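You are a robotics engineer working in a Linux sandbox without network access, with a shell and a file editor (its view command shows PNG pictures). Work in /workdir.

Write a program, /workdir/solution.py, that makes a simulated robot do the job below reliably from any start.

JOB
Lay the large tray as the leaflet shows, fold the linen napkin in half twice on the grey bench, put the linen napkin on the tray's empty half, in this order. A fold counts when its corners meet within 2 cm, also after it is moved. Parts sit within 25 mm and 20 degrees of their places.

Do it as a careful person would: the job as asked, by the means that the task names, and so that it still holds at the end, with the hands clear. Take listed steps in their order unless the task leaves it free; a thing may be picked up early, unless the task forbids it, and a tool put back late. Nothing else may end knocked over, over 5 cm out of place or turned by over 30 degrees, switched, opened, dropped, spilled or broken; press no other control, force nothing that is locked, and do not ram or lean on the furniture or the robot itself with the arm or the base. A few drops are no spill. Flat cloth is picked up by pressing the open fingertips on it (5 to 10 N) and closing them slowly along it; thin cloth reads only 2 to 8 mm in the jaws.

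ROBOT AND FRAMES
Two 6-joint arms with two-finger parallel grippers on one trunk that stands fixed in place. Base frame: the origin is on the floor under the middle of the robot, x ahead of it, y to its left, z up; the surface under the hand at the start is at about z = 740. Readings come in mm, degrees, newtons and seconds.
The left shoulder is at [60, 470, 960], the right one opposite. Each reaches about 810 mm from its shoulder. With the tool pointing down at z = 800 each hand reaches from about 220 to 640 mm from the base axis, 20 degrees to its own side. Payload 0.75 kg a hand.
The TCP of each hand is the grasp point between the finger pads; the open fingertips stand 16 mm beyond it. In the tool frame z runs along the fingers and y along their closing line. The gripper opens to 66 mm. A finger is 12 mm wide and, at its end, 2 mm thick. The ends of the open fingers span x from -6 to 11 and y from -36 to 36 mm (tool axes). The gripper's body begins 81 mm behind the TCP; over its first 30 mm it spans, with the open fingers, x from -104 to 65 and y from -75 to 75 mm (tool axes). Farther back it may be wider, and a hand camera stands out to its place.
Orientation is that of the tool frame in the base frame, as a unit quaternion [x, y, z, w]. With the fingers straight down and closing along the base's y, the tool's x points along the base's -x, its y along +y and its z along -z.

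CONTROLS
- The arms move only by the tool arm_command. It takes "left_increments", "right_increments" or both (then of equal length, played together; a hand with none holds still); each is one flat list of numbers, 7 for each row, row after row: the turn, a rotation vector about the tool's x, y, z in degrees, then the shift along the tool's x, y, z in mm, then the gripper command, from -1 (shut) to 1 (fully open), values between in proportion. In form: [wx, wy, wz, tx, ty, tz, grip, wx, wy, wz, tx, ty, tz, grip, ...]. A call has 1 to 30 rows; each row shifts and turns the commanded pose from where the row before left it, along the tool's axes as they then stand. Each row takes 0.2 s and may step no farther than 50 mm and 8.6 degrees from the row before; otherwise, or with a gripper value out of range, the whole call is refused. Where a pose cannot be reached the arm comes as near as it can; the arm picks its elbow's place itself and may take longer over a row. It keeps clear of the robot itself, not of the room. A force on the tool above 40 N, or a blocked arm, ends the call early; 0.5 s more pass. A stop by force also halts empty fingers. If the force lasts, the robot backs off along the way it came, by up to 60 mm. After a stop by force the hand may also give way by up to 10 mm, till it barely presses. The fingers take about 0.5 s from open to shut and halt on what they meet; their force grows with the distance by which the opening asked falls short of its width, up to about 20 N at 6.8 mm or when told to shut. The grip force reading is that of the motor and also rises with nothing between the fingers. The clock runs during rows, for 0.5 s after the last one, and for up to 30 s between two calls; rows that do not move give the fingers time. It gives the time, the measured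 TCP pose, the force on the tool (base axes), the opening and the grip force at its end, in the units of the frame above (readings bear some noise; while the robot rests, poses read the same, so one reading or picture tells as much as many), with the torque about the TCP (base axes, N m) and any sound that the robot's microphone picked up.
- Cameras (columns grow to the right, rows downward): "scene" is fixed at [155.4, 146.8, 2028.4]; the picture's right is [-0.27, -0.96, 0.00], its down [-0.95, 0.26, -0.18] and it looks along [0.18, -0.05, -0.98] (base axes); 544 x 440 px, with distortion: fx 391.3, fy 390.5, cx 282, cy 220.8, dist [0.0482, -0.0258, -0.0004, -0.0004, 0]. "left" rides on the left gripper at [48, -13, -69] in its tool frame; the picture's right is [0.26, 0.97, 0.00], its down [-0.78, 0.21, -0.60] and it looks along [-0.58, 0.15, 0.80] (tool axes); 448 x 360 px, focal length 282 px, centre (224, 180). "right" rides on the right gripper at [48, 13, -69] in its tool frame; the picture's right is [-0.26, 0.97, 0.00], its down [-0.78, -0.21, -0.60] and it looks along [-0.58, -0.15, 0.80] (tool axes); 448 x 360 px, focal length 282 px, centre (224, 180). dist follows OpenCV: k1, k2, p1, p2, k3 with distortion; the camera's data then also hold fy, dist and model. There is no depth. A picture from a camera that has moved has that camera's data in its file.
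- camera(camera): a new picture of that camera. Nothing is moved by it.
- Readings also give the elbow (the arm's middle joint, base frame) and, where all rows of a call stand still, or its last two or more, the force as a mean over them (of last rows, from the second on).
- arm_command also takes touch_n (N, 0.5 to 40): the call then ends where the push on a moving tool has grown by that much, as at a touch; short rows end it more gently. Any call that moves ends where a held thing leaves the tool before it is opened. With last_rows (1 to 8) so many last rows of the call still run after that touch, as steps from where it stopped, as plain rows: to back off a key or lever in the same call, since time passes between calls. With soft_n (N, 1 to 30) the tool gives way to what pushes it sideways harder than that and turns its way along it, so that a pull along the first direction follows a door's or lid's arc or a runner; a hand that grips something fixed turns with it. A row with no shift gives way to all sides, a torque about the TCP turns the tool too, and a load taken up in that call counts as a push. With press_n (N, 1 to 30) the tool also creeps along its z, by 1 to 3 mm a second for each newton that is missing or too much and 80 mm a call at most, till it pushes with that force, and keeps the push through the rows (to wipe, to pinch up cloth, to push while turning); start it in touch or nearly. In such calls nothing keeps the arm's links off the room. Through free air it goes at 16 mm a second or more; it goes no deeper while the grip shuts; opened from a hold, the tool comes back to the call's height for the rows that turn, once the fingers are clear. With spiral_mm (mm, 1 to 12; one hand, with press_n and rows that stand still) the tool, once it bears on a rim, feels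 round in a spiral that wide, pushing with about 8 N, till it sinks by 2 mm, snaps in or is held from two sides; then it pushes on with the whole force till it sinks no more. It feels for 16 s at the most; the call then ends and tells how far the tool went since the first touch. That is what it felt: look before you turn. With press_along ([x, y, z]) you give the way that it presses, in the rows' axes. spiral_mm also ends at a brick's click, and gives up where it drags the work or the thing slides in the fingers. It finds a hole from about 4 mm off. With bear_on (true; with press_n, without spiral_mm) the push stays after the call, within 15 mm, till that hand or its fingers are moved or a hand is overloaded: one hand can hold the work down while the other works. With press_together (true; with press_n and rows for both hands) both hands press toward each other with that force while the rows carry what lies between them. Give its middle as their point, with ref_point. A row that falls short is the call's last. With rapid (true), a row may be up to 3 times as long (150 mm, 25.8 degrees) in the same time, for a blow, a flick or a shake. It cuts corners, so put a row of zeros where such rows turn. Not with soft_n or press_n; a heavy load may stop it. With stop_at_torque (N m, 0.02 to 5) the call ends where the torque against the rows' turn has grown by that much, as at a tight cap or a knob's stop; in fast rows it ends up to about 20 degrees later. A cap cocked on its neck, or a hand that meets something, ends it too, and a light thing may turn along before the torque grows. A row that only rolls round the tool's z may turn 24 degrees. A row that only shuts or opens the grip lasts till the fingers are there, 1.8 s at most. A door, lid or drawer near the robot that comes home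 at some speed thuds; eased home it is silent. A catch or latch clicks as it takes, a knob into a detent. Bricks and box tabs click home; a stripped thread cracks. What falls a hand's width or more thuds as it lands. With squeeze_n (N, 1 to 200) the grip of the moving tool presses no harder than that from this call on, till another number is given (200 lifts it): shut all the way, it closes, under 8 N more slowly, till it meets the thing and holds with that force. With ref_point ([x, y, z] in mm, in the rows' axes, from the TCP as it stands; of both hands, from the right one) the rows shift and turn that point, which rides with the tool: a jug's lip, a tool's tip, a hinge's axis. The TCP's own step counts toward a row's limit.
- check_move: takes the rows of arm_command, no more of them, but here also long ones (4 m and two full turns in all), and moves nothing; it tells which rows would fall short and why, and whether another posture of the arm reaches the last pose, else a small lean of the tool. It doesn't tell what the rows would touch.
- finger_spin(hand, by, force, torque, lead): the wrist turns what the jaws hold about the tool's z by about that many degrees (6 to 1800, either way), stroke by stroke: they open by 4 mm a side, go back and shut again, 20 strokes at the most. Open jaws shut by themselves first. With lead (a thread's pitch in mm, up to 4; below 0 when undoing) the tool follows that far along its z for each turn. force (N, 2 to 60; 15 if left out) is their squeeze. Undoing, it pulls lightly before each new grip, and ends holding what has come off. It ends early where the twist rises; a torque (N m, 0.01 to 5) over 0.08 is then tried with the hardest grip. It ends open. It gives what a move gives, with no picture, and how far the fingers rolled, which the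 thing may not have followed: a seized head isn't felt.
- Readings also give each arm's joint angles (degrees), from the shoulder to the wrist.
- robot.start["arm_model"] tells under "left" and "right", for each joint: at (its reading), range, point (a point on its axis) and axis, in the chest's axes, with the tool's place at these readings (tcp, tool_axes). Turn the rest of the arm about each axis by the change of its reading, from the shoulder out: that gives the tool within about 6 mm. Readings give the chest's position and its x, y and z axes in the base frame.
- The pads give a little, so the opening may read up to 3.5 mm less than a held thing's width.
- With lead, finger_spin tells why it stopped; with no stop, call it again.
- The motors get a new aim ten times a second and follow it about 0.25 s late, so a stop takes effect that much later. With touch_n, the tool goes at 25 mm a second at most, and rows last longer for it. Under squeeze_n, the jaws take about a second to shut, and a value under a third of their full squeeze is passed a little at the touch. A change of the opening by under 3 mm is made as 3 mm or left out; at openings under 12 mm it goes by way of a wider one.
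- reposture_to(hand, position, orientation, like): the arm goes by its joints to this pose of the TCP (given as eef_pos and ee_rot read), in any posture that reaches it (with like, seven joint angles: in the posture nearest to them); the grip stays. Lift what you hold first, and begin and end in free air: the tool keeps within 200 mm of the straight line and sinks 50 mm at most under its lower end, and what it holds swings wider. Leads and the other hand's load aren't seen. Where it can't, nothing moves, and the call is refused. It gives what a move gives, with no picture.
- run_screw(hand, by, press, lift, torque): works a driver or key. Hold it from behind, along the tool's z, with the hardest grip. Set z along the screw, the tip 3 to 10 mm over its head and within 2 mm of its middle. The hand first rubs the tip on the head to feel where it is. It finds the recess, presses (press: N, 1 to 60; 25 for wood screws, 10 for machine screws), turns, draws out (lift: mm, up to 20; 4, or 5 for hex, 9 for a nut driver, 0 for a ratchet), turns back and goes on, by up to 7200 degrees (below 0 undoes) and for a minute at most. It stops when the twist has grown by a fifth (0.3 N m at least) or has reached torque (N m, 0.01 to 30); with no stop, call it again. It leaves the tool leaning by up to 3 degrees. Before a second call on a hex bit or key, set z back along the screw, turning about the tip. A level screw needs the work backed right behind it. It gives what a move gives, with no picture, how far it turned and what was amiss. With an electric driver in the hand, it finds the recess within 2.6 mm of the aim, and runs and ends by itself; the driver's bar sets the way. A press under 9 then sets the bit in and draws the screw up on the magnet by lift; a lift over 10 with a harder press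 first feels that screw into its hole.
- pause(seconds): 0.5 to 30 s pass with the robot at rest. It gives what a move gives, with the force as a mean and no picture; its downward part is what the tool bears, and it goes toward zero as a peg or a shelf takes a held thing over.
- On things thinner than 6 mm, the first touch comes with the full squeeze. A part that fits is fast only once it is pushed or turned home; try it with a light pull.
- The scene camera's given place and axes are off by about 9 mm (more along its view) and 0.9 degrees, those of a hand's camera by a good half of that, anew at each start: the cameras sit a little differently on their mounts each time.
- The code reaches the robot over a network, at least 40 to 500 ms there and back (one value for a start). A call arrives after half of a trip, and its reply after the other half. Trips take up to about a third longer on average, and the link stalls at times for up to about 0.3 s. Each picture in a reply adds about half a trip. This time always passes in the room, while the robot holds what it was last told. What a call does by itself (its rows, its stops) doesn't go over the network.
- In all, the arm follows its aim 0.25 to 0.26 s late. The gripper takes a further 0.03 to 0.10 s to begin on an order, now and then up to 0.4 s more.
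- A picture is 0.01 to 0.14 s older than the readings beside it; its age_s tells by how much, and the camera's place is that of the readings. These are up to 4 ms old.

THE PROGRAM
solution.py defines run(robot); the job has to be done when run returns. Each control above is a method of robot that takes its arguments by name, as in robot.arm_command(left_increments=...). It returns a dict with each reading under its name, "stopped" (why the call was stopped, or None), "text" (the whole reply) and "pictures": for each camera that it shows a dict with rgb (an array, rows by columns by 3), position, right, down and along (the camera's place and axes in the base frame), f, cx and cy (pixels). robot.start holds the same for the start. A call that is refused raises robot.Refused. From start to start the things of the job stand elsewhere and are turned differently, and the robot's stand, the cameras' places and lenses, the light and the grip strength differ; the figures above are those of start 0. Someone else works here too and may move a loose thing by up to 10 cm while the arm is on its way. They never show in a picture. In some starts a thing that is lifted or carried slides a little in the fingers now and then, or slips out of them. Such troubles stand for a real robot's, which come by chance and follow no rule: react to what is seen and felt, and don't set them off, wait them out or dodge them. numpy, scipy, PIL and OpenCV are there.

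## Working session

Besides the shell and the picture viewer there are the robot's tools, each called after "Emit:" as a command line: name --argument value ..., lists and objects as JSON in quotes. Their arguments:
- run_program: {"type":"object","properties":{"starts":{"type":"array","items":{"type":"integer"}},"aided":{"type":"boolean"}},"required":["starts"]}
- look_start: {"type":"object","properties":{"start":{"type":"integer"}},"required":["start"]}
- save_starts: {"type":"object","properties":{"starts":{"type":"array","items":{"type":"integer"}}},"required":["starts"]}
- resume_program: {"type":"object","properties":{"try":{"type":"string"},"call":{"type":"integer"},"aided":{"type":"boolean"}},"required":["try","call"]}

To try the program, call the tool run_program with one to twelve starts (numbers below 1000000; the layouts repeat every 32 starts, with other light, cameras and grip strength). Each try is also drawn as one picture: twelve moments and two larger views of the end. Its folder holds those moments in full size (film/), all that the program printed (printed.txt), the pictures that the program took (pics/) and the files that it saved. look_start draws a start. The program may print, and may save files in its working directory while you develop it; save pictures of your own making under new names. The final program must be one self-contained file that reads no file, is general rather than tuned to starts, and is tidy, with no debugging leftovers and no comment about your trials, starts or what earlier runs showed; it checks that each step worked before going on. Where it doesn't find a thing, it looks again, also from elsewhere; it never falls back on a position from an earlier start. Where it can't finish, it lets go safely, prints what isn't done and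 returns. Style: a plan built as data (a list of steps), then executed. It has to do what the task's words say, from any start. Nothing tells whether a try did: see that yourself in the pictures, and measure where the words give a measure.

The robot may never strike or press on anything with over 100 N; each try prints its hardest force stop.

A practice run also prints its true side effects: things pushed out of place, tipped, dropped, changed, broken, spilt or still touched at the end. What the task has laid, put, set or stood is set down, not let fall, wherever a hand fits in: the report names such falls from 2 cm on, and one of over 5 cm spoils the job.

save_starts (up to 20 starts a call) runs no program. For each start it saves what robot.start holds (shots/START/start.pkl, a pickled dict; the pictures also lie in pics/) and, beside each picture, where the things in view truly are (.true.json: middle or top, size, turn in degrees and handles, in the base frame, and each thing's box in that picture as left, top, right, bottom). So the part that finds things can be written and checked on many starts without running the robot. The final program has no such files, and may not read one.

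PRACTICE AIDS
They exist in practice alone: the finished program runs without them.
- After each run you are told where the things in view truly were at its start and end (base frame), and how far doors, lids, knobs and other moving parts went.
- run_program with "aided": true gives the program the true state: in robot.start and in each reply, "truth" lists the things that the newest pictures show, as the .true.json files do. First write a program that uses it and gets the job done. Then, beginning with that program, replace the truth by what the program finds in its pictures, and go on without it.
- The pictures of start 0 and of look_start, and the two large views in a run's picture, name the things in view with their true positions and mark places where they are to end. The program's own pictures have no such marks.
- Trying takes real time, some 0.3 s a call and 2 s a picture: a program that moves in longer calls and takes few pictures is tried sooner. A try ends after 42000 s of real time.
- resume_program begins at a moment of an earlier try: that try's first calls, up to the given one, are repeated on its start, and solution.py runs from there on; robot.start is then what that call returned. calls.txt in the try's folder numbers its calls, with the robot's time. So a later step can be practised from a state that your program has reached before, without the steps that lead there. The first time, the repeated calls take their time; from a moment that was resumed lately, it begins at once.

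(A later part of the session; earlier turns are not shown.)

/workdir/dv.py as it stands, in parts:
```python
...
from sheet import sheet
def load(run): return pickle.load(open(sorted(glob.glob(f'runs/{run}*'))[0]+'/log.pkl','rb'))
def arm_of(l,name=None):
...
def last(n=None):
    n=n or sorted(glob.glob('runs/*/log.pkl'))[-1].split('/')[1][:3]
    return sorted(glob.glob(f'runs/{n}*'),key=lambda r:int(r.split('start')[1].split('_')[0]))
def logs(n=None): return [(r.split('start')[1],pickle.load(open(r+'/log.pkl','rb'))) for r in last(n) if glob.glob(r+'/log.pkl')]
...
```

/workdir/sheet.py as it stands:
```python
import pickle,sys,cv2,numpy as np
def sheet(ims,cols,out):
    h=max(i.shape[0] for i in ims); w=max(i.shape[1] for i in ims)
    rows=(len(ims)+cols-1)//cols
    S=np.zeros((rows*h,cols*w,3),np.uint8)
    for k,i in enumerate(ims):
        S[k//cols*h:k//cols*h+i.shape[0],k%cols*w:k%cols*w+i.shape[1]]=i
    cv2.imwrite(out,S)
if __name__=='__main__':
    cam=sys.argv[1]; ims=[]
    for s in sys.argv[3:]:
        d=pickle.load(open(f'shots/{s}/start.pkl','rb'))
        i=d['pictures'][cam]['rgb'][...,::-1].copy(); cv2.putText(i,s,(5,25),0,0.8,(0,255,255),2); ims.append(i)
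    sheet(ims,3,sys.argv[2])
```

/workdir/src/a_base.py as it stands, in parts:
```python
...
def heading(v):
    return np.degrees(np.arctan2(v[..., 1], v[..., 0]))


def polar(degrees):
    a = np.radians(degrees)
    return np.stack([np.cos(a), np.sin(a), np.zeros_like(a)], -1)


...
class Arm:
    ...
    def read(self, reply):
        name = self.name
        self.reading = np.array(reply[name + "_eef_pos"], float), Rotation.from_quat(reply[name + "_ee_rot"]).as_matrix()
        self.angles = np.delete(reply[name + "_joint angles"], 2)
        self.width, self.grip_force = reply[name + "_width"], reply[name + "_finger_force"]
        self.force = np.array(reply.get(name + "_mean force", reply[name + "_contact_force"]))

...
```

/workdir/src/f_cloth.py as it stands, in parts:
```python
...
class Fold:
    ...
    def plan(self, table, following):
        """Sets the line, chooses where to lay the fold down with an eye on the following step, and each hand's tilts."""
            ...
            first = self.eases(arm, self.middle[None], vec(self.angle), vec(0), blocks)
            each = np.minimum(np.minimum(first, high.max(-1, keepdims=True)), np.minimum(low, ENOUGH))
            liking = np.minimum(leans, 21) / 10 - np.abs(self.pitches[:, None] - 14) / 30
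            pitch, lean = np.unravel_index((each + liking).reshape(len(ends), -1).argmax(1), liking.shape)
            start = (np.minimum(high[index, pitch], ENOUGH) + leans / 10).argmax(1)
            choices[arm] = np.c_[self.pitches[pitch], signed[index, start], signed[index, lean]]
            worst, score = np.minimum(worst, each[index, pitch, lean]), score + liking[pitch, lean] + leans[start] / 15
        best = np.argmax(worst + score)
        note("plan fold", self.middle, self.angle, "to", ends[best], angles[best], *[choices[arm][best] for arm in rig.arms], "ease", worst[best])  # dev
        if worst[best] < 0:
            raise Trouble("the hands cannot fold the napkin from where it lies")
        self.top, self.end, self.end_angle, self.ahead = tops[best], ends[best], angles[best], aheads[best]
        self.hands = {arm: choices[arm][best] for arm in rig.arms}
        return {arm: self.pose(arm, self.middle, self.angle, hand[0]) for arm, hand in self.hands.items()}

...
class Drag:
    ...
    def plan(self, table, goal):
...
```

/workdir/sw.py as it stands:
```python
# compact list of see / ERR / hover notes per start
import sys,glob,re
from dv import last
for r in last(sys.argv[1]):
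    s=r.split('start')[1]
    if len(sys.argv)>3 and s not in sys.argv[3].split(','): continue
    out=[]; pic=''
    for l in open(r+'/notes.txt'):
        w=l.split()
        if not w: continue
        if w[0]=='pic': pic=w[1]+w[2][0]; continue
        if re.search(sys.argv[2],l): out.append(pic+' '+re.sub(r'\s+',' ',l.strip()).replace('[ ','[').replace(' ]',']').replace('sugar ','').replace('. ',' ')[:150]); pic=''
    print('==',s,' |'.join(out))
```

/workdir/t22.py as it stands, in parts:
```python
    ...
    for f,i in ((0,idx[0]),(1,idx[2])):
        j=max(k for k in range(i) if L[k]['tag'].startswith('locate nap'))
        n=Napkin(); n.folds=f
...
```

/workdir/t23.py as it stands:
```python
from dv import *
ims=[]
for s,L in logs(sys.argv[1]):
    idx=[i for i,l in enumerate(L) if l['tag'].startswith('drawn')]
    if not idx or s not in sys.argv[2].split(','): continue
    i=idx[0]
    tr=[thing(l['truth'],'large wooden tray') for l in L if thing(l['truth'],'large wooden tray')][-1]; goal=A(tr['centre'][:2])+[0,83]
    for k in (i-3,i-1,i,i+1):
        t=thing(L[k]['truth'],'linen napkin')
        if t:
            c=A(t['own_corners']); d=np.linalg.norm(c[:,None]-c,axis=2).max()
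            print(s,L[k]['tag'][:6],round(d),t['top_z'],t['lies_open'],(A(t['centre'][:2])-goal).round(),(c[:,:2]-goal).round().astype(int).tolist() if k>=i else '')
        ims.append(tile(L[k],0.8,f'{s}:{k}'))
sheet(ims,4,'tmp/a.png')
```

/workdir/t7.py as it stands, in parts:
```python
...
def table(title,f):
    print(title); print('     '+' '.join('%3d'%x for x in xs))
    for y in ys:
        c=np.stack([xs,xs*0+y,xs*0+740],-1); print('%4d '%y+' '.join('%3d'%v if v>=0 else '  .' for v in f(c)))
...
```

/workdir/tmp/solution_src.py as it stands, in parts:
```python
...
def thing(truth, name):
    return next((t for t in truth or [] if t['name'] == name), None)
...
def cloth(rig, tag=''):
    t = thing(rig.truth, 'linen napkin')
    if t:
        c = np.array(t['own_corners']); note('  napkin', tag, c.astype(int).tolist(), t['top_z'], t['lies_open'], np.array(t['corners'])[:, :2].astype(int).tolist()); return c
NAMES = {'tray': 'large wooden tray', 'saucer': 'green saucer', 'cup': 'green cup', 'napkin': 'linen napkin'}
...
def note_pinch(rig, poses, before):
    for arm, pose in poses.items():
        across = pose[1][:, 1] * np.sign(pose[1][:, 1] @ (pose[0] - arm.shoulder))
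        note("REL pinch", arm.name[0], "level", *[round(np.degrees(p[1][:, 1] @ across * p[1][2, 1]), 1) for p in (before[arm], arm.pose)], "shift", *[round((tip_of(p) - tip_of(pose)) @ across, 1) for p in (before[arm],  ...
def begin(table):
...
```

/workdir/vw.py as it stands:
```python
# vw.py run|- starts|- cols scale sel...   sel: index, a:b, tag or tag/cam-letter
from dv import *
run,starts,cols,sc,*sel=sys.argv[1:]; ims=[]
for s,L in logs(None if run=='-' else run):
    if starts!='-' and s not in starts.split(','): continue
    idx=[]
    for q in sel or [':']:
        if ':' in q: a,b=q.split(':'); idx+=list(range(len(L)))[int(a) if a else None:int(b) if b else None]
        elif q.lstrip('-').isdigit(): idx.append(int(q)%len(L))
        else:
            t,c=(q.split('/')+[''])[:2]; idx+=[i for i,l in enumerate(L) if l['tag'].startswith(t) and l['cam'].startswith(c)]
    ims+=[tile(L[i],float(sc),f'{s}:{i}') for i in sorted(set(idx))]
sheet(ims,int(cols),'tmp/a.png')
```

```bash
cd /workdir
cat > ca.py <<'E'
# cloth table: per start fold 1 mismatch, fold 2 offsets (top pair minus bottom pair: along = toward free end, tang = toward open edge), carry
from dv import *
import re,json
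def own(l):
    t=thing(l['truth'],'linen napkin'); return None if not t else A(t['own_corners'])[:,:2]
def spread(c): return round(np.linalg.norm(c[:,None]-c,axis=2).max())
def nums(s): return [float(x) for x in re.findall(r'-?\d+\.?\d*',s)]
rows=[]
for r in last(sys.argv[1]):
    s=r.split('start')[1]
    if not glob.glob(r+'/log.pkl'): continue
    L=pickle.load(open(r+'/log.pkl','rb')); N=open(r+'/notes.txt').read().split('\n')
    var=next(l for l in N if l.startswith('VARIANT')); var=re.sub(r"[{}' ]","",var[8:]); var=','.join(x for x in re.findall(r'\w+:(?:\([^)]*\)|[^,]+)',var) if x.split(':')[0] in sys.argv[2:])
    laid=[i for i,l in enumerate(L) if l['tag']=='laid']; out=[f'{s:>3} {var}']
    pos={int(l.split()[1]):k for k,l in enumerate(N) if l.startswith('pic ')}
    for f,i in enumerate(laid[:2]):
        before=N[:pos[i]]; plan=nums([l for l in before if l.startswith('plan fold')][-1])
        mid,ang,end,eang=A(plan[:2]),plan[3],A(plan[4:6]),plan[7]
        p=max(k for k in range(i) if L[k]['tag']=='pinch'); cp=next(own(L[k]) for k in (p,p-1) if own(L[k]) is not None)
        j=next((k for k in range(i+1,len(L)) if L[k]['tag'].startswith('locate nap') and own(L[k]) is not None),None)
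        if j is None: break
        c=own(L[j]); t=thing(L[j]['truth'],'linen napkin')
        n0,n1=polar(ang-90)[:2],polar(eang-90)[:2]; way=np.sign((end-c.mean(0))@n1); ahead=n1*way; left=polar(eang)[:2]
        top=((cp-mid)@n0*way<0)
        pin=[l for l in before if l.startswith('REL pinch')][-2:]; w=[nums(l.split(' w ')[1])[0] for l in pin]; lv=[nums(l)[1] for l in pin]
        asym=abs((cp[top].mean(0)-mid)@n0)-abs((cp[~top].mean(0)-mid)@n0)
        B=np.c_[-ahead,left]
        if f==0:
            lr=(cp-mid)@polar(ang)[:2]>0
            d=[(c[top&m].mean(0)-c[~top&m].mean(0))@B for m in (lr,~lr)]
            out.append(f"F1 lean {plan[10]:.0f},{plan[13]:.0f} w{way:.0f} L{d[0].round().astype(int).tolist()} R{d[1].round().astype(int).tolist()} h{t['top_z']-740:.0f} o{t['lies_open']}")
            upper=top
        else:
            ref=c[~top&~upper].mean(0)   # outer corner of the bottom pair
            pts=[(c[m].mean(0)-ref)@B for m in (~top&upper,top&upper,top&~upper)]
            out.append(f"F2 {ang:.0f}>{eang:.0f} w{w} lv{lv} asym {asym:.0f} "+' '.join(str(q.round().astype(int).tolist()) for q in pts).replace(', ',',')+f" h{t['top_z']-740:.0f} = {spread(c)}")
    dr=[i for i,l in enumerate(L) if l['tag']=='drawn']
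    if dr:
        cs=[own(L[k]) for k in (dr[0]-1,dr[0],len(L)-1)]; out.append('C '+'>'.join(str(spread(c)) if c is not None else '?' for c in cs))
    print(' | '.join(out))
E
python3 ca.py 030 grip; python3 sw.py 030 "^(STOP|TROUBLE)" | grep -v '^== [0-9]* $'
```

```text
 12 grip:(0,22) | F1 lean 10,-20 w-1 L[2, -1] R[-4, -2] h18 o0.44 | F2 74>90 w[3.1, 2.1] lv[-0.1, 0.1] asym 9 [3,1] [9,-8] [11,-12] h29 = 16 | C 23>23>20
 13 grip:(0,22) | F1 lean 10,-20 w-1 L[-1, 2] R[2, 1] h12 o0.47 | F2 74>90 w[1.8, 1.8] lv[0.1, -0.1] asym -1 [-14,13] [-6,7] [-12,9] h21 = 19 | C 21>22>21
 14 grip:(0,22) | F1 lean 0,30 w1 L[11, 1] R[9, 0] h17 o0.44 | F2 103>105 w[2.0, 3.5] lv[-0.5, 0.1] asym -15 [1,16] [3,11] [4,5] h25 = 16 | C 17>16>16
 15 grip:(-90,40) | F1 lean 0,30 w1 L[1, 1] R[-2, 0] h15 o0.45 | F2 104>75 w[2.0, 2.1] lv[-0.1, -0.1] asym -5 [-4,6] [2,4] [10,0] h18 = 15 | C 15>41>43
 32 grip:(0,22) | F1 lean 0,30 w1 L[2, 1] R[1, 1] h19 o0.46 | F2 103>105 w[1.9, 1.9] lv[-0.4, 0.1] asym -0 [-1,3] [9,-1] [12,-1] h16 = 13 | C 24>23>21
 33 grip:(-90,40) | F1 lean 10,-20 w-1 L[5, -1] R[1, -2] h16 o0.48 | F2 74>90 w[2.0, 3.8] lv[0.2, 0.3] asym 2 [-3,7] [5,1] [10,-4] h22 = 17 | C 16>17>17
 34 grip:(-90,60) | F1 lean -20,20 w1 L[-1, 3] R[-2, 3] h13 o0.45 | F2 95>90 w[2.3, 2.0] lv[0.0, -0.0] asym 10 [4,5] [11,-5] [22,-7] h24 = 23 | C 21>24>24
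 35 grip:(-90,60) | F1 lean -10,20 w1 L[3, 4] R[8, 5] h12 o0.45 | F2 94>75 w[5.1, 2.1] lv[0.0, -0.2] asym 3 [-2,7] [7,6] [12,-2] h16 = 17
 36 grip:(-90,60) | F1 lean 20,-20 w-1 L[3, -4] R[-5, -3] h15 o0.46 | F2 75>90 w[4.3, 2.0] lv[0.2, -0.1] asym 4 [4,-2] [11,-11] [18,-15] h20 = 23 | C 24>23>23
 37 grip:(-90,60) | F1 lean 0,30 w1 L[1, 0] R[-5, 1] h21 o0.46 | F2 104>90 w[1.7, 2.0] lv[-0.1, -0.1] asym 8 [1,4] [10,-4] [18,-4] h21 = 19 | C 17>22>20
 38 grip:(-90,60)
 39 grip:(-90,40)
== 12 18r STOP 101.8 stopped in row 6 (right hand): the held thing left the tool; the commanded pose is now the measured one [('right', [366.0, -7.0, 804.0], [0
== 15 74r STOP 514.6 stopped in row 5 (right hand): the held thing left the tool; the commanded pose is now the measured one [('right', [344.0, 19.0, 758.0], [-
== 33 66r STOP 425.7 stopped in row 4 (right hand): the held thing left the tool; the commanded pose is now the measured one [('right', [396.0, -95.0, 759.0], [
== 34 65r STOP 439.2 stopped in row 6 (right hand): the held thing left the tool; the commanded pose is now the measured one [('right', [371.0, -26.0, 759.0], [
== 35 63r TROUBLE put the napkin on the tray's empty half no hand can draw the napkin onto the tray
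== 36 59r STOP 435.9 stopped in row 5 (right hand): the held thing left the tool; the commanded pose is now the measured one [('right', [376.0, -92.0, 759.0], [
== 37 64r STOP 431.9 stopped in row 5 (right hand): the held thing left the tool; the commanded pose is now the measured one [('right', [337.0, -63.0, 760.0], [
== 38 70r TROUBLE set the cup on the saucer the cup does not sit at its place
== 39 50r TROUBLE fold the napkin in half the hands cannot fold the napkin from where it lies
```

```bash
cd /workdir && python3 t23.py 030 13,15,32,34,37 | grep -v "^.. pinch"
```

```text
13 locate 19 761.0 0.2 [-69. 338.] 
13 drawn 22 768.0 0.19 [-5.  6.] [[-38, 85], [-51, 84], [-31, 93], [-45, 81]]
13 locate 21 768.0 0.19 [-4.  6.] [[-38, 85], [-50, 84], [-31, 93], [-45, 82]]
15 locate 15 758.0 0.21 [-98. 298.] 
15 drawn 41 776.0 0.21 [-6. 18.] [[-24, 113], [-45, 84], [-57, 89], [-29, 108]]
15 locate 43 771.0 0.21 [-4. -2.] [[-14, 95], [-39, 68], [-50, 72], [-20, 91]]
32 locate 13 756.0 0.21 [-46. 257.] 
32 drawn 23 767.0 0.19 [-6.  3.] [[-35, 86], [-56, 76], [-49, 83], [-38, 82]]
32 locate 21 764.0 0.19 [-6.  4.] [[-35, 86], [-54, 77], [-49, 84], [-38, 83]]
34 locate 23 764.0 0.21 [-65. 251.] 
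34 drawn 24 777.0 0.18 [ 7. -1.] [[-28, 79], [-35, 72], [-46, 73], [-22, 75]]
34 locate 24 773.0 0.19 [  6. -15.] [[-31, 64], [-37, 58], [-48, 60], [-24, 61]]
37 locate 19 761.0 0.21 [-52. 263.] 
37 drawn 22 776.0 0.18 [8. 5.] [[-49, 72], [-60, 56], [-67, 60], [-48, 67]]
37 locate 20 770.0 0.19 [  9. -11.] [[-50, 53], [-60, 38], [-67, 42], [-49, 49]]
```

View /workdir/tmp/a.png

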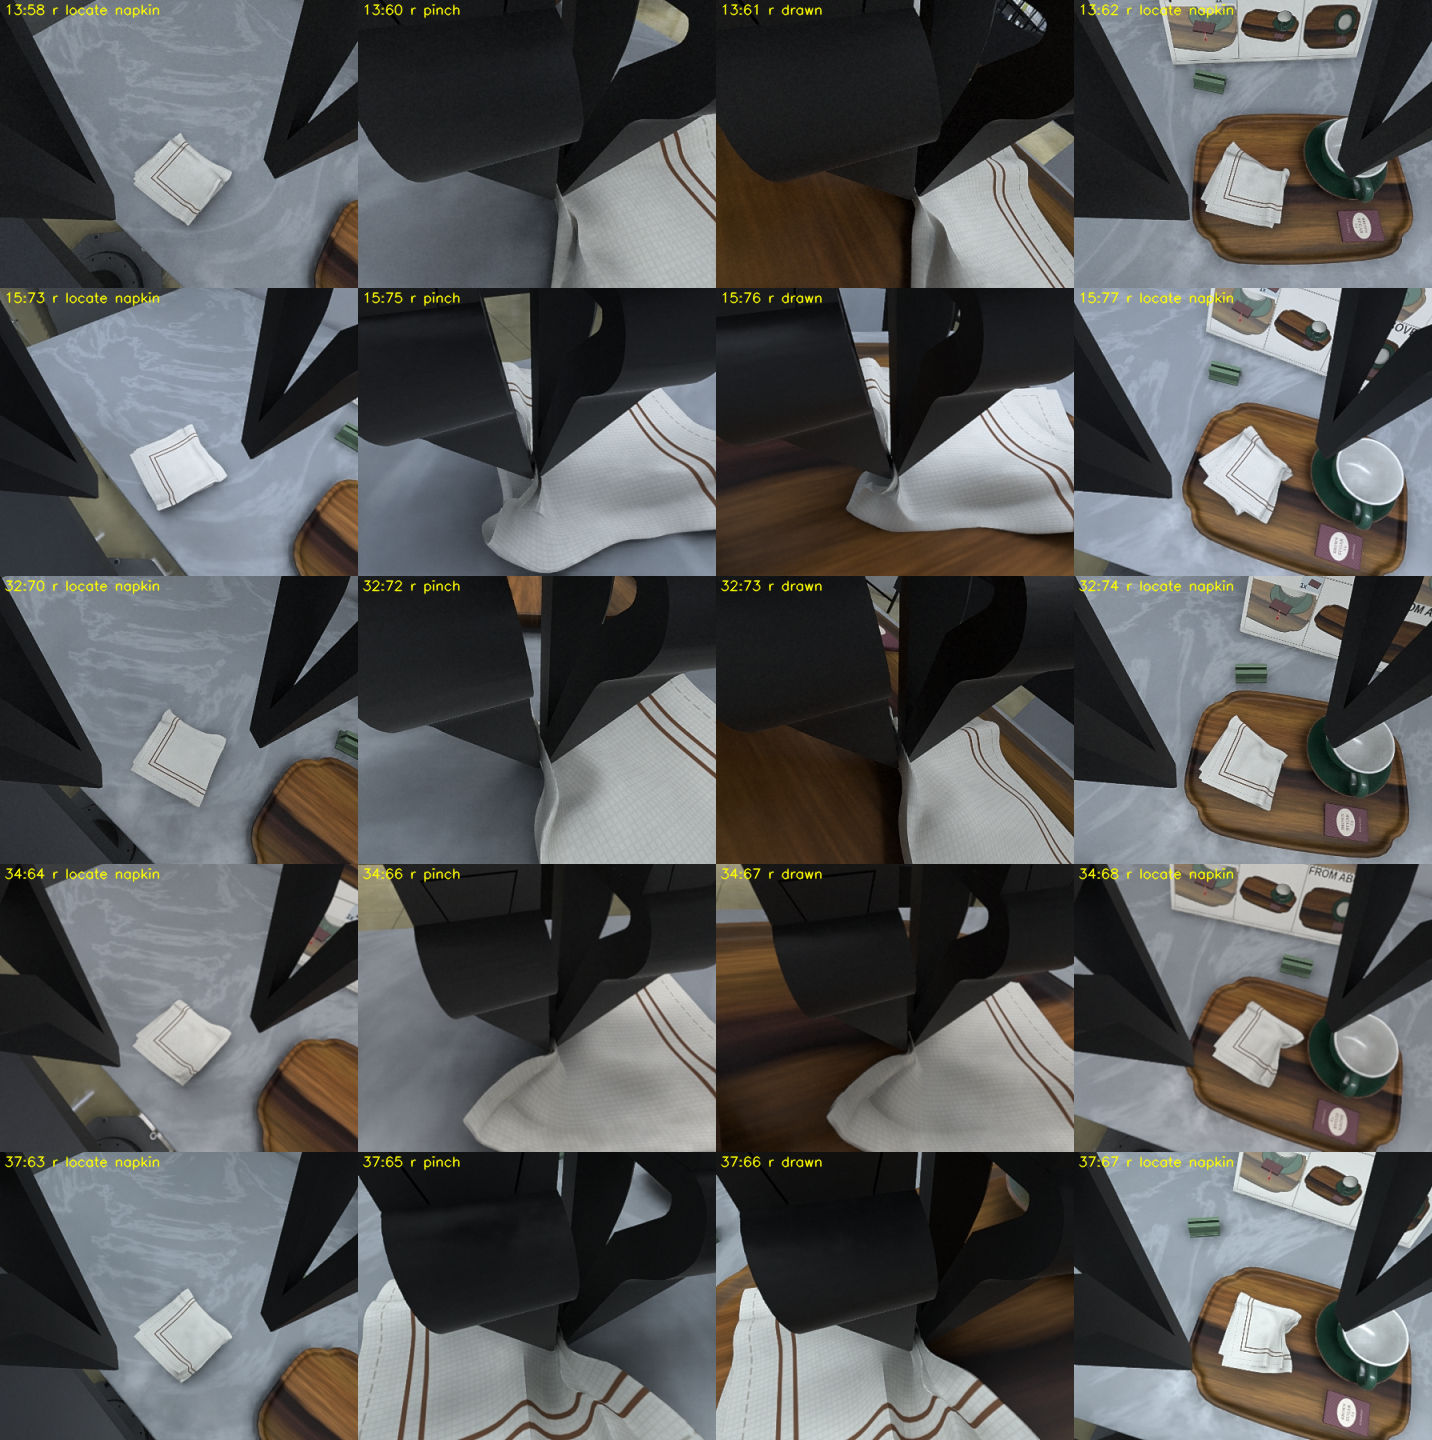

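```bash
cd /workdir && cat > cb.py <<'E'
# carry: offsets of the other corners from the bottom-most one in the napkin's own frame (along = toward free end, tang = toward open edge) per stage
from dv import *
import re
def own(l):
    t=thing(l['truth'],'linen napkin'); return None if not t else A(t['own_corners'])[:,:2]
def nums(s): return [float(x) for x in re.findall(r'-?\d+\.?\d*',s)]
for run in sys.argv[1:]:
  for r in last(run):
    s=r.split('start')[1]
    L=pickle.load(open(r+'/log.pkl','rb')); N=open(r+'/notes.txt').read().split('\n')
    laid=[i for i,l in enumerate(L) if l['tag']=='laid']; dr=[i for i,l in enumerate(L) if l['tag']=='drawn']
    if not dr: continue
    pos={int(l.split()[1]):k for k,l in enumerate(N) if l.startswith('pic ')}; tops=[]
    for i in laid[:2]:
        plan=nums([l for l in N[:pos[i]] if l.startswith('plan fold')][-1]); mid,ang,end,eang=A(plan[:2]),plan[3],A(plan[4:6]),plan[7]
        p=max(k for k in range(i) if L[k]['tag']=='pinch'); cp=next(own(L[k]) for k in (p,p-1) if own(L[k]) is not None)
        c=own(L[i+1]); way=np.sign((end-c.mean(0))@polar(eang-90)[:2]); tops.append((cp-mid)@polar(ang-90)[:2]*way<0)
    upper,top=tops; out=[]
    for k in (dr[0]-3,dr[0]-1,dr[0],len(L)-1):
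        c=own(L[k])
        if c is None: out.append('?'); continue
        t=thing(L[k]['truth'],'linen napkin'); h=heading(c.mean(0)-A(t['centre'][:2]))
        B=np.c_[polar(h+45)[:2],polar(h-45)[:2]]
        pts=[(c[m].mean(0)-c[~top&~upper].mean(0))@B for m in (~top&upper,top&upper,top&~upper)]
        out.append(''.join(str(q.round().astype(int).tolist()) for q in pts).replace(', ',',')+f"={round(np.linalg.norm(c[:,None]-c,axis=2).max())}")
    pin=[l for l in N if l.startswith('REL pinch')][-1]; var=next(l for l in N if l.startswith('VARIANT'))
    print(run,s,var.split("'grip': ")[-1][:9] if 'grip' in var else '',' > '.join(out),pin[12:].replace('level','lv')[:52])
E
python3 cb.py 029 030; python3 sw.py 030 "^(bring|plan [sc]|STOP|touch|shut|over|down|hover|ERR [sc])" 38 | sed 's/lag[^F]*F/F/g; s/stopped in row[^|]*|/|/g; s/tool \[[^|]*|/|/g' | cut -c1-3800
```

```text
029 0  [12,87][5,94][63,56]=94 > [10,89][5,87][62,53]=89 > [-55,57][-69,58][-2,28]=90 > [-55,58][-69,61][-3,29]=92 lv -4.2 -4.2 shift -1.0 -0.9 z 0.5 F 1 w 2.2 None
029 1  [-5,-1][-6,-6][-5,3]=9 > [-4,0][-3,-6][-5,4]=10 > [-3,-1][-2,-6][-4,3]=10 > [-4,-2][-5,-6][-5,3]=9 lv -3.8 -4.3 shift 0.2 -0.6 z 1.2 F 8 w 2.1 None
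029 2  [-8,8][2,-7][9,-2]=20 > [-8,9][2,-8][10,-3]=21 > [-9,10][6,-14][9,-8]=28 > [-9,10][3,-13][10,-6]=26 lv -4.2 -4.4 shift 1.0 3.2 z 2.2 F 9 w 2.2 None
029 3  [-5,10][9,4][16,-2]=24 > [-6,11][8,0][17,-5]=27 > [-5,12][14,-3][14,-2]=24 > [-4,11][11,-2][14,-2]=23 lv -4.0 -4.4 shift -0.5 -0.1 z 0.6 F 8 w 2.0 None
029 6  [-13,16][-2,-13][0,-13]=32 > [-14,16][-5,-13][-1,-14]=33 > [-14,15][-3,-14][1,-14]=33 > [-13,16][-5,-13][0,-14]=32 lv -4.0 -4.3 shift -0.2 -1.0 z 0.5 F 7 w 2.5 None
029 10  [-5,11][4,7][9,5]=15 > [-5,12][3,3][8,4]=16 > [-7,13][11,-10][9,-6]=30 > [-5,14][9,-8][9,-3]=26 lv -4.1 -3.7 shift 0.8 2.3 z 2.6 F 10 w 2.2 None
030 12 (0, 22)} [3,1][9,-8][11,-12]=16 > [3,2][15,-17][14,-13]=23 > [6,1][13,-19][12,-15]=23 > [6,1][12,-16][12,-15]=20 lv -4.2 -4.2 shift -1.4 -0.0 z 1.5 F 7 w 2.4 None
030 13 (0, 22)} [-14,13][-6,7][-12,9]=19 > [-15,14][-2,-2][-8,6]=21 > [-16,15][-7,-1][-12,6]=22 > [-15,15][-5,0][-11,5]=21 lv -4.1 -4.3 shift -0.9 -0.6 z 1.1 F 9 w 2.4 None
030 14 (0, 22)} [0,16][3,11][3,5]=16 > [1,17][1,13][4,5]=17 > [0,16][1,7][4,2]=16 > [1,16][0,10][5,3]=16 lv -4.2 -4.0 shift -0.8 -0.1 z 1.3 F 3 w 2.1 None
030 15 (-90, 40) [-3,6][2,4][10,0]=15 > [-4,8][-4,3][9,0]=15 > [-3,7][5,-28][18,-28]=41 > [-4,6][6,-29][18,-31]=43 lv 4.1 4.1 shift 2.1 3.2 z 6.0 F 2 w 2.0 None
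030 32 (0, 22)} [-1,3][9,-1][12,-2]=13 > [-2,5][16,-12][12,-3]=24 > [-2,5][15,-12][11,-3]=23 > [-2,4][13,-11][11,-3]=21 lv -3.8 -3.7 shift -0.3 0.7 z 2.3 F 10 w 2.2 None
030 33 (-90, 40) [-3,7][5,1][10,-4]=17 > [-2,7][0,9][9,-4]=16 > [-2,7][1,6][10,-5]=17 > [-2,8][1,7][9,-5]=17 lv 4.1 3.9 shift -0.3 -1.2 z 0.9 F 1 w 2.0 None
030 34 (-90, 60) [4,5][11,-5][22,-7]=23 > [7,2][8,-2][21,-4]=21 > [7,2][12,-7][22,-9]=24 > [8,1][12,-7][23,-8]=24 lv 4.1 3.8 shift -0.2 0.4 z 1.3 F 8 w 2.0 None
030 36 (-90, 60) [4,-2][11,-11][18,-15]=23 > [2,-1][14,-14][19,-15]=24 > [1,0][11,-13][17,-15]=23 > [2,0][12,-14][18,-15]=23 lv 3.9 4.0 shift -1.6 -0.1 z 1.0 F 1 w 2.7 None
030 37 (-90, 60) [1,4][10,-5][18,-5]=19 > [2,2][9,-7][17,-4]=17 > [1,5][12,-10][19,-6]=22 > [1,4][12,-10][18,-6]=20 lv 3.9 4.0 shift -0.1 1.7 z 1.0 F 10 w 2.4 None
== 38 16r ERR saucer [1.6 -1.6 0.] | bring saucer [330.6 144.4 740.] 0.0 goal [483.6 -551.2 748.] off 712.25 0.0 | plan saucer right [483.6 -551.2 748.] 330 ease 10.23 |17r hover saucer 0.5 [2.5 0.6 0.] |18r shut r t=93.2 pos [348.8 81.3 766.5] F [-4.9 -7.3 4.4] w 5.0 g 33.4 stop None |19r over r t=103.8 pos [463.7 -612.3 803.9] F [-6.9 6.8 1.3] w 4.3 g 33.2 stop None |20r down r t=106.5 pos [466 -614.6 777.] F [5.7 -5.8 -2.5] w 5.4 g 33.4 stop None |21r ERR saucer [6.6 1.2 0.] | bring saucer [483.6 -548.8 748.] 330 goal [483.6 -551.2 748.] off 2.5 0.0 |22l ERR cup [2.7 2.1 0.] 2 | bring cup [634.5 196.4 740.] -66.0 goal [483.6 -548.8 752.] off 760.25 114.0 | plan cup left [390 120 740.] -66.0 ease 16.66 |23l hover cup 0.41 [1.1 1.1 0.] |24l shut l t=134.8 pos [609.7 231.7 798.6] F [-2.6 0.9 3.4] w 0.0 g 25.4 stop None |25l ERR cup [2.1 1.4 0.] 1 | bring cup [573 258.6 740.] -78.0 goal [483.6 -548.8 752.] off 812.31 102.0 | plan cup left [390 120 740.] -78.0 ease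 22.37 |26l hover cup 0.65 [-1.1 -1.5 0.] |27l shut l t=156.0 pos [542.4 291.6 796.3] F [-5.1 2.1 2.4] w 4.3 g 33.1 stop None |28l over l t=161.2 pos [355.6 161 833.4] F [7.8 -7 -7.] w 4.3 g 33.1 stop None |29l down l t=164.6 pos [359 153.2 799.7] F [1 -1.3 1.3] w 4.3 g 32.9 stop None |30r ERR cup [0.9 -1.1 0.] 1 | bring cup [390.8 115.1 740.] -78.0 goal [483.6 -548.8 752.] off 670.34 102.0 | plan cup right [483.6 -548.8 752.] 180.0 ease 8.35 |31r hover cup 0.36 [1.1 2.6 0.] |32r shut r t=193.4 pos [355.6 83.4 795.1] F [-5.5 -9.8 3.] w 5.0 g 33.2 stop None |33r over r t=204.3 pos [458.6 -501.5 846.9] F [-7.3 1.5 -1.1] w 4.0 g 33.0 stop None | touch [0.9 2.3 18.1] [-0.9 0.4 -2.3] 0 | touch [3.4 2.7 15.] [2.2 0.3 -2.3] 1 | touch [4.1 2.7 13.8] [-1.1 -0.3 -1.5] 2 |34r down r t=209.8 pos [464 -504.9 820.8] F [-1.1 -0.3 -1.5] w 4.0 g 33.1 stop |35r ERR cup [2.8 2.8 7.] -2 | bring cup [513.6 -533 755.] -156.0 goal [483.6 -548.8 752.] off 33.88 24.0 | plan cup right [483.6 -548.8 752.] 180.0 ease 9.52 |36r hover cup 0.24 [0.4 -0.4 0.] |37r shut r t=229.6 pos [497.2 -577 809.1] F [2 -2.4 4.4] w 3.6 g 32.7 stop None |38r over r t=234.9 pos [448.3 -581.2 849.] F [8.4 -3.4 -4.7] w 3.6 g 33.4 stop None | touch [2 -1 7.9] [-1.3 0.9 1.7] 0 |39r down r t=239.7 pos [452.1 -583.3 814.8] F [-1.7 -0.9 7.2] w 3.6 g 33.6 stop None |47r ERR cup [6.4 13.4 48.] -2 | bring cup [461.9 -507.8 748.] 174.0 goal [483.6 -548.8 752.] off 46.41 6.0 | plan cup right [483.6 -548.8 752.] 180.0 ease 9.52 |48r hover cup 0.3 [2.6 -10.5 0.] |51r ERR cup [2.7 15.7 48.] 52 | bring cup [458.1 -505.5 748.] -132.0 goal [483.6 -548.8 752.] off 50.21 48.0 | plan cup right [483.6 -548.8 752.] 180.0 ease 9.52 |52r hover cup 0.22 [0.4 -18 0.] |55r ERR cup [3.4 14.9 48.] 52 | bring cup [458.9 -506.2 748.] -132.0 goal [483.6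 -548.8 752.] off 49.18 48.0 | plan cup right [483.6 -548.8 752.] 180.0 ease 9.52 |56r hover cup 0.28 [3.4 -21.4 0.] |57r shut r t=318.2 pos [467.2 -458.9 801.4] F [1.3 0.7 2.8] w 0.0 g 26.1 stop None |60r ERR cup [3 15.3 48.] 52 | bring cup [458.5 -505.9 748.] -132.0 goal [483.6 -548.8 752.] off 49.69 48.0 | plan cup right [483.6 -548.8 752.] 180.0 ease 9.52 |61r hover cup 0.25 [3 -20.2 0.] |64r ERR cup [2.7 15.7 48.] 52 | bring cup [458.1 -505.5 748.] -132.0 goal [483.6 -548.8 752.] off 50.21 48.0 | plan cup right [483.6 -548.8 752.] 180.0 ease 9.52 |65r hover cup 0.25 [4.1 -22.5 0.] |66r shut r t=360.3 pos [467.2 -458.5 802.3] F [2.2 0.6 3.] w 0.0 g 25.8 stop None |69r ERR cup [2.7 15.7 48.] 52 | bring cup [458.1 -505.5 748.] -132.0 goal [483.6 -548.8 752.] off 50.21 48.0 | plan cup right [483.6 -548.8 752.] 180.0 ease 9.52 |70r hover cup 0.28 [4.1 -22.5 0.]
```

```bash
cd /workdir && python3 vw.py 030 38 6 0.58 16:46 && python3 - <<'E'
from dv import *
for s,L in logs('030'):
    if s=='38':
        for i,l in enumerate(L[16:46],16):
            print(i,l['tag'][:8],*[(np.round(t['centre']).astype(int).tolist(),t.get('tilt')) if t else None for t in (thing(l['truth'],'green saucer'),thing(l['truth'],'green cup'))],end=' | ')
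E
```

```text
16 locate s ([329, 146, 751], 0) ([638, 179, 771], 0) | 17 hover sa ([329, 146, 751], 0) ([638, 179, 771], 0) | 18 shut ([327, 151, 753], 3) ([638, 179, 771], 0) | 19 over ([478, -545, 798], 2) ([638, 179, 771], 0) | 20 down ([478, -549, 762], 5) ([638, 179, 771], 0) | 21 locate s ([477, -550, 759], 0) ([638, 179, 771], 0) | 22 locate c ([477, -550, 759], 0) ([638, 179, 771], 0) | 23 hover cu ([477, -550, 759], 0) ([638, 179, 771], 0) | 24 shut ([477, -550, 759], 0) ([572, 238, 773], 28) | 25 locate c ([477, -550, 759], 0) ([574, 241, 771], 0) | 26 hover cu ([477, -550, 759], 0) ([574, 241, 771], 0) | 27 shut ([477, -550, 759], 0) ([576, 238, 772], 1) | 28 over ([477, -550, 759], 0) ([389, 109, 808], 1) | 29 down ([477, -550, 759], 0) ([393, 100, 777], 2) | 30 locate c ([477, -550, 759], 0) ([393, 100, 771], 0) | 31 hover cu ([477, -550, 759], 0) ([393, 100, 771], 0) | 32 shut ([477, -550, 759], 0) ([391, 102, 772], 1) | 33 over ([464, -622, 764], 8) ([481, -538, 796], 15) | 34 down ([441, -619, 774], 23) ([489, -549, 781], 15) | 35 locate c ([438, -625, 764], 8) ([496, -543, 779], 0) | 36 hover cu ([438, -625, 764], 8) ([496, -543, 779], 0) | 37 shut ([438, -625, 764], 8) ([492, -541, 780], 2) | 38 over ([438, -625, 764], 8) ([459, -549, 820], 2) | 39 down ([441, -619, 775], 24) ([463, -551, 786], 3) | 40 locate c ([438, -625, 764], 8) ([439, -520, 781], 52) | 41 locate c ([438, -625, 764], 8) ([439, -520, 781], 52) | 42 locate c ([438, -625, 764], 8) ([439, -520, 781], 52) | 43 locate c ([438, -625, 764], 8) ([439, -520, 781], 52) | 44 locate c ([438, -625, 764], 8) ([439, -520, 781], 52) | 45 locate c ([438, -625, 764], 8) ([439, -520, 781], 52) | 
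```

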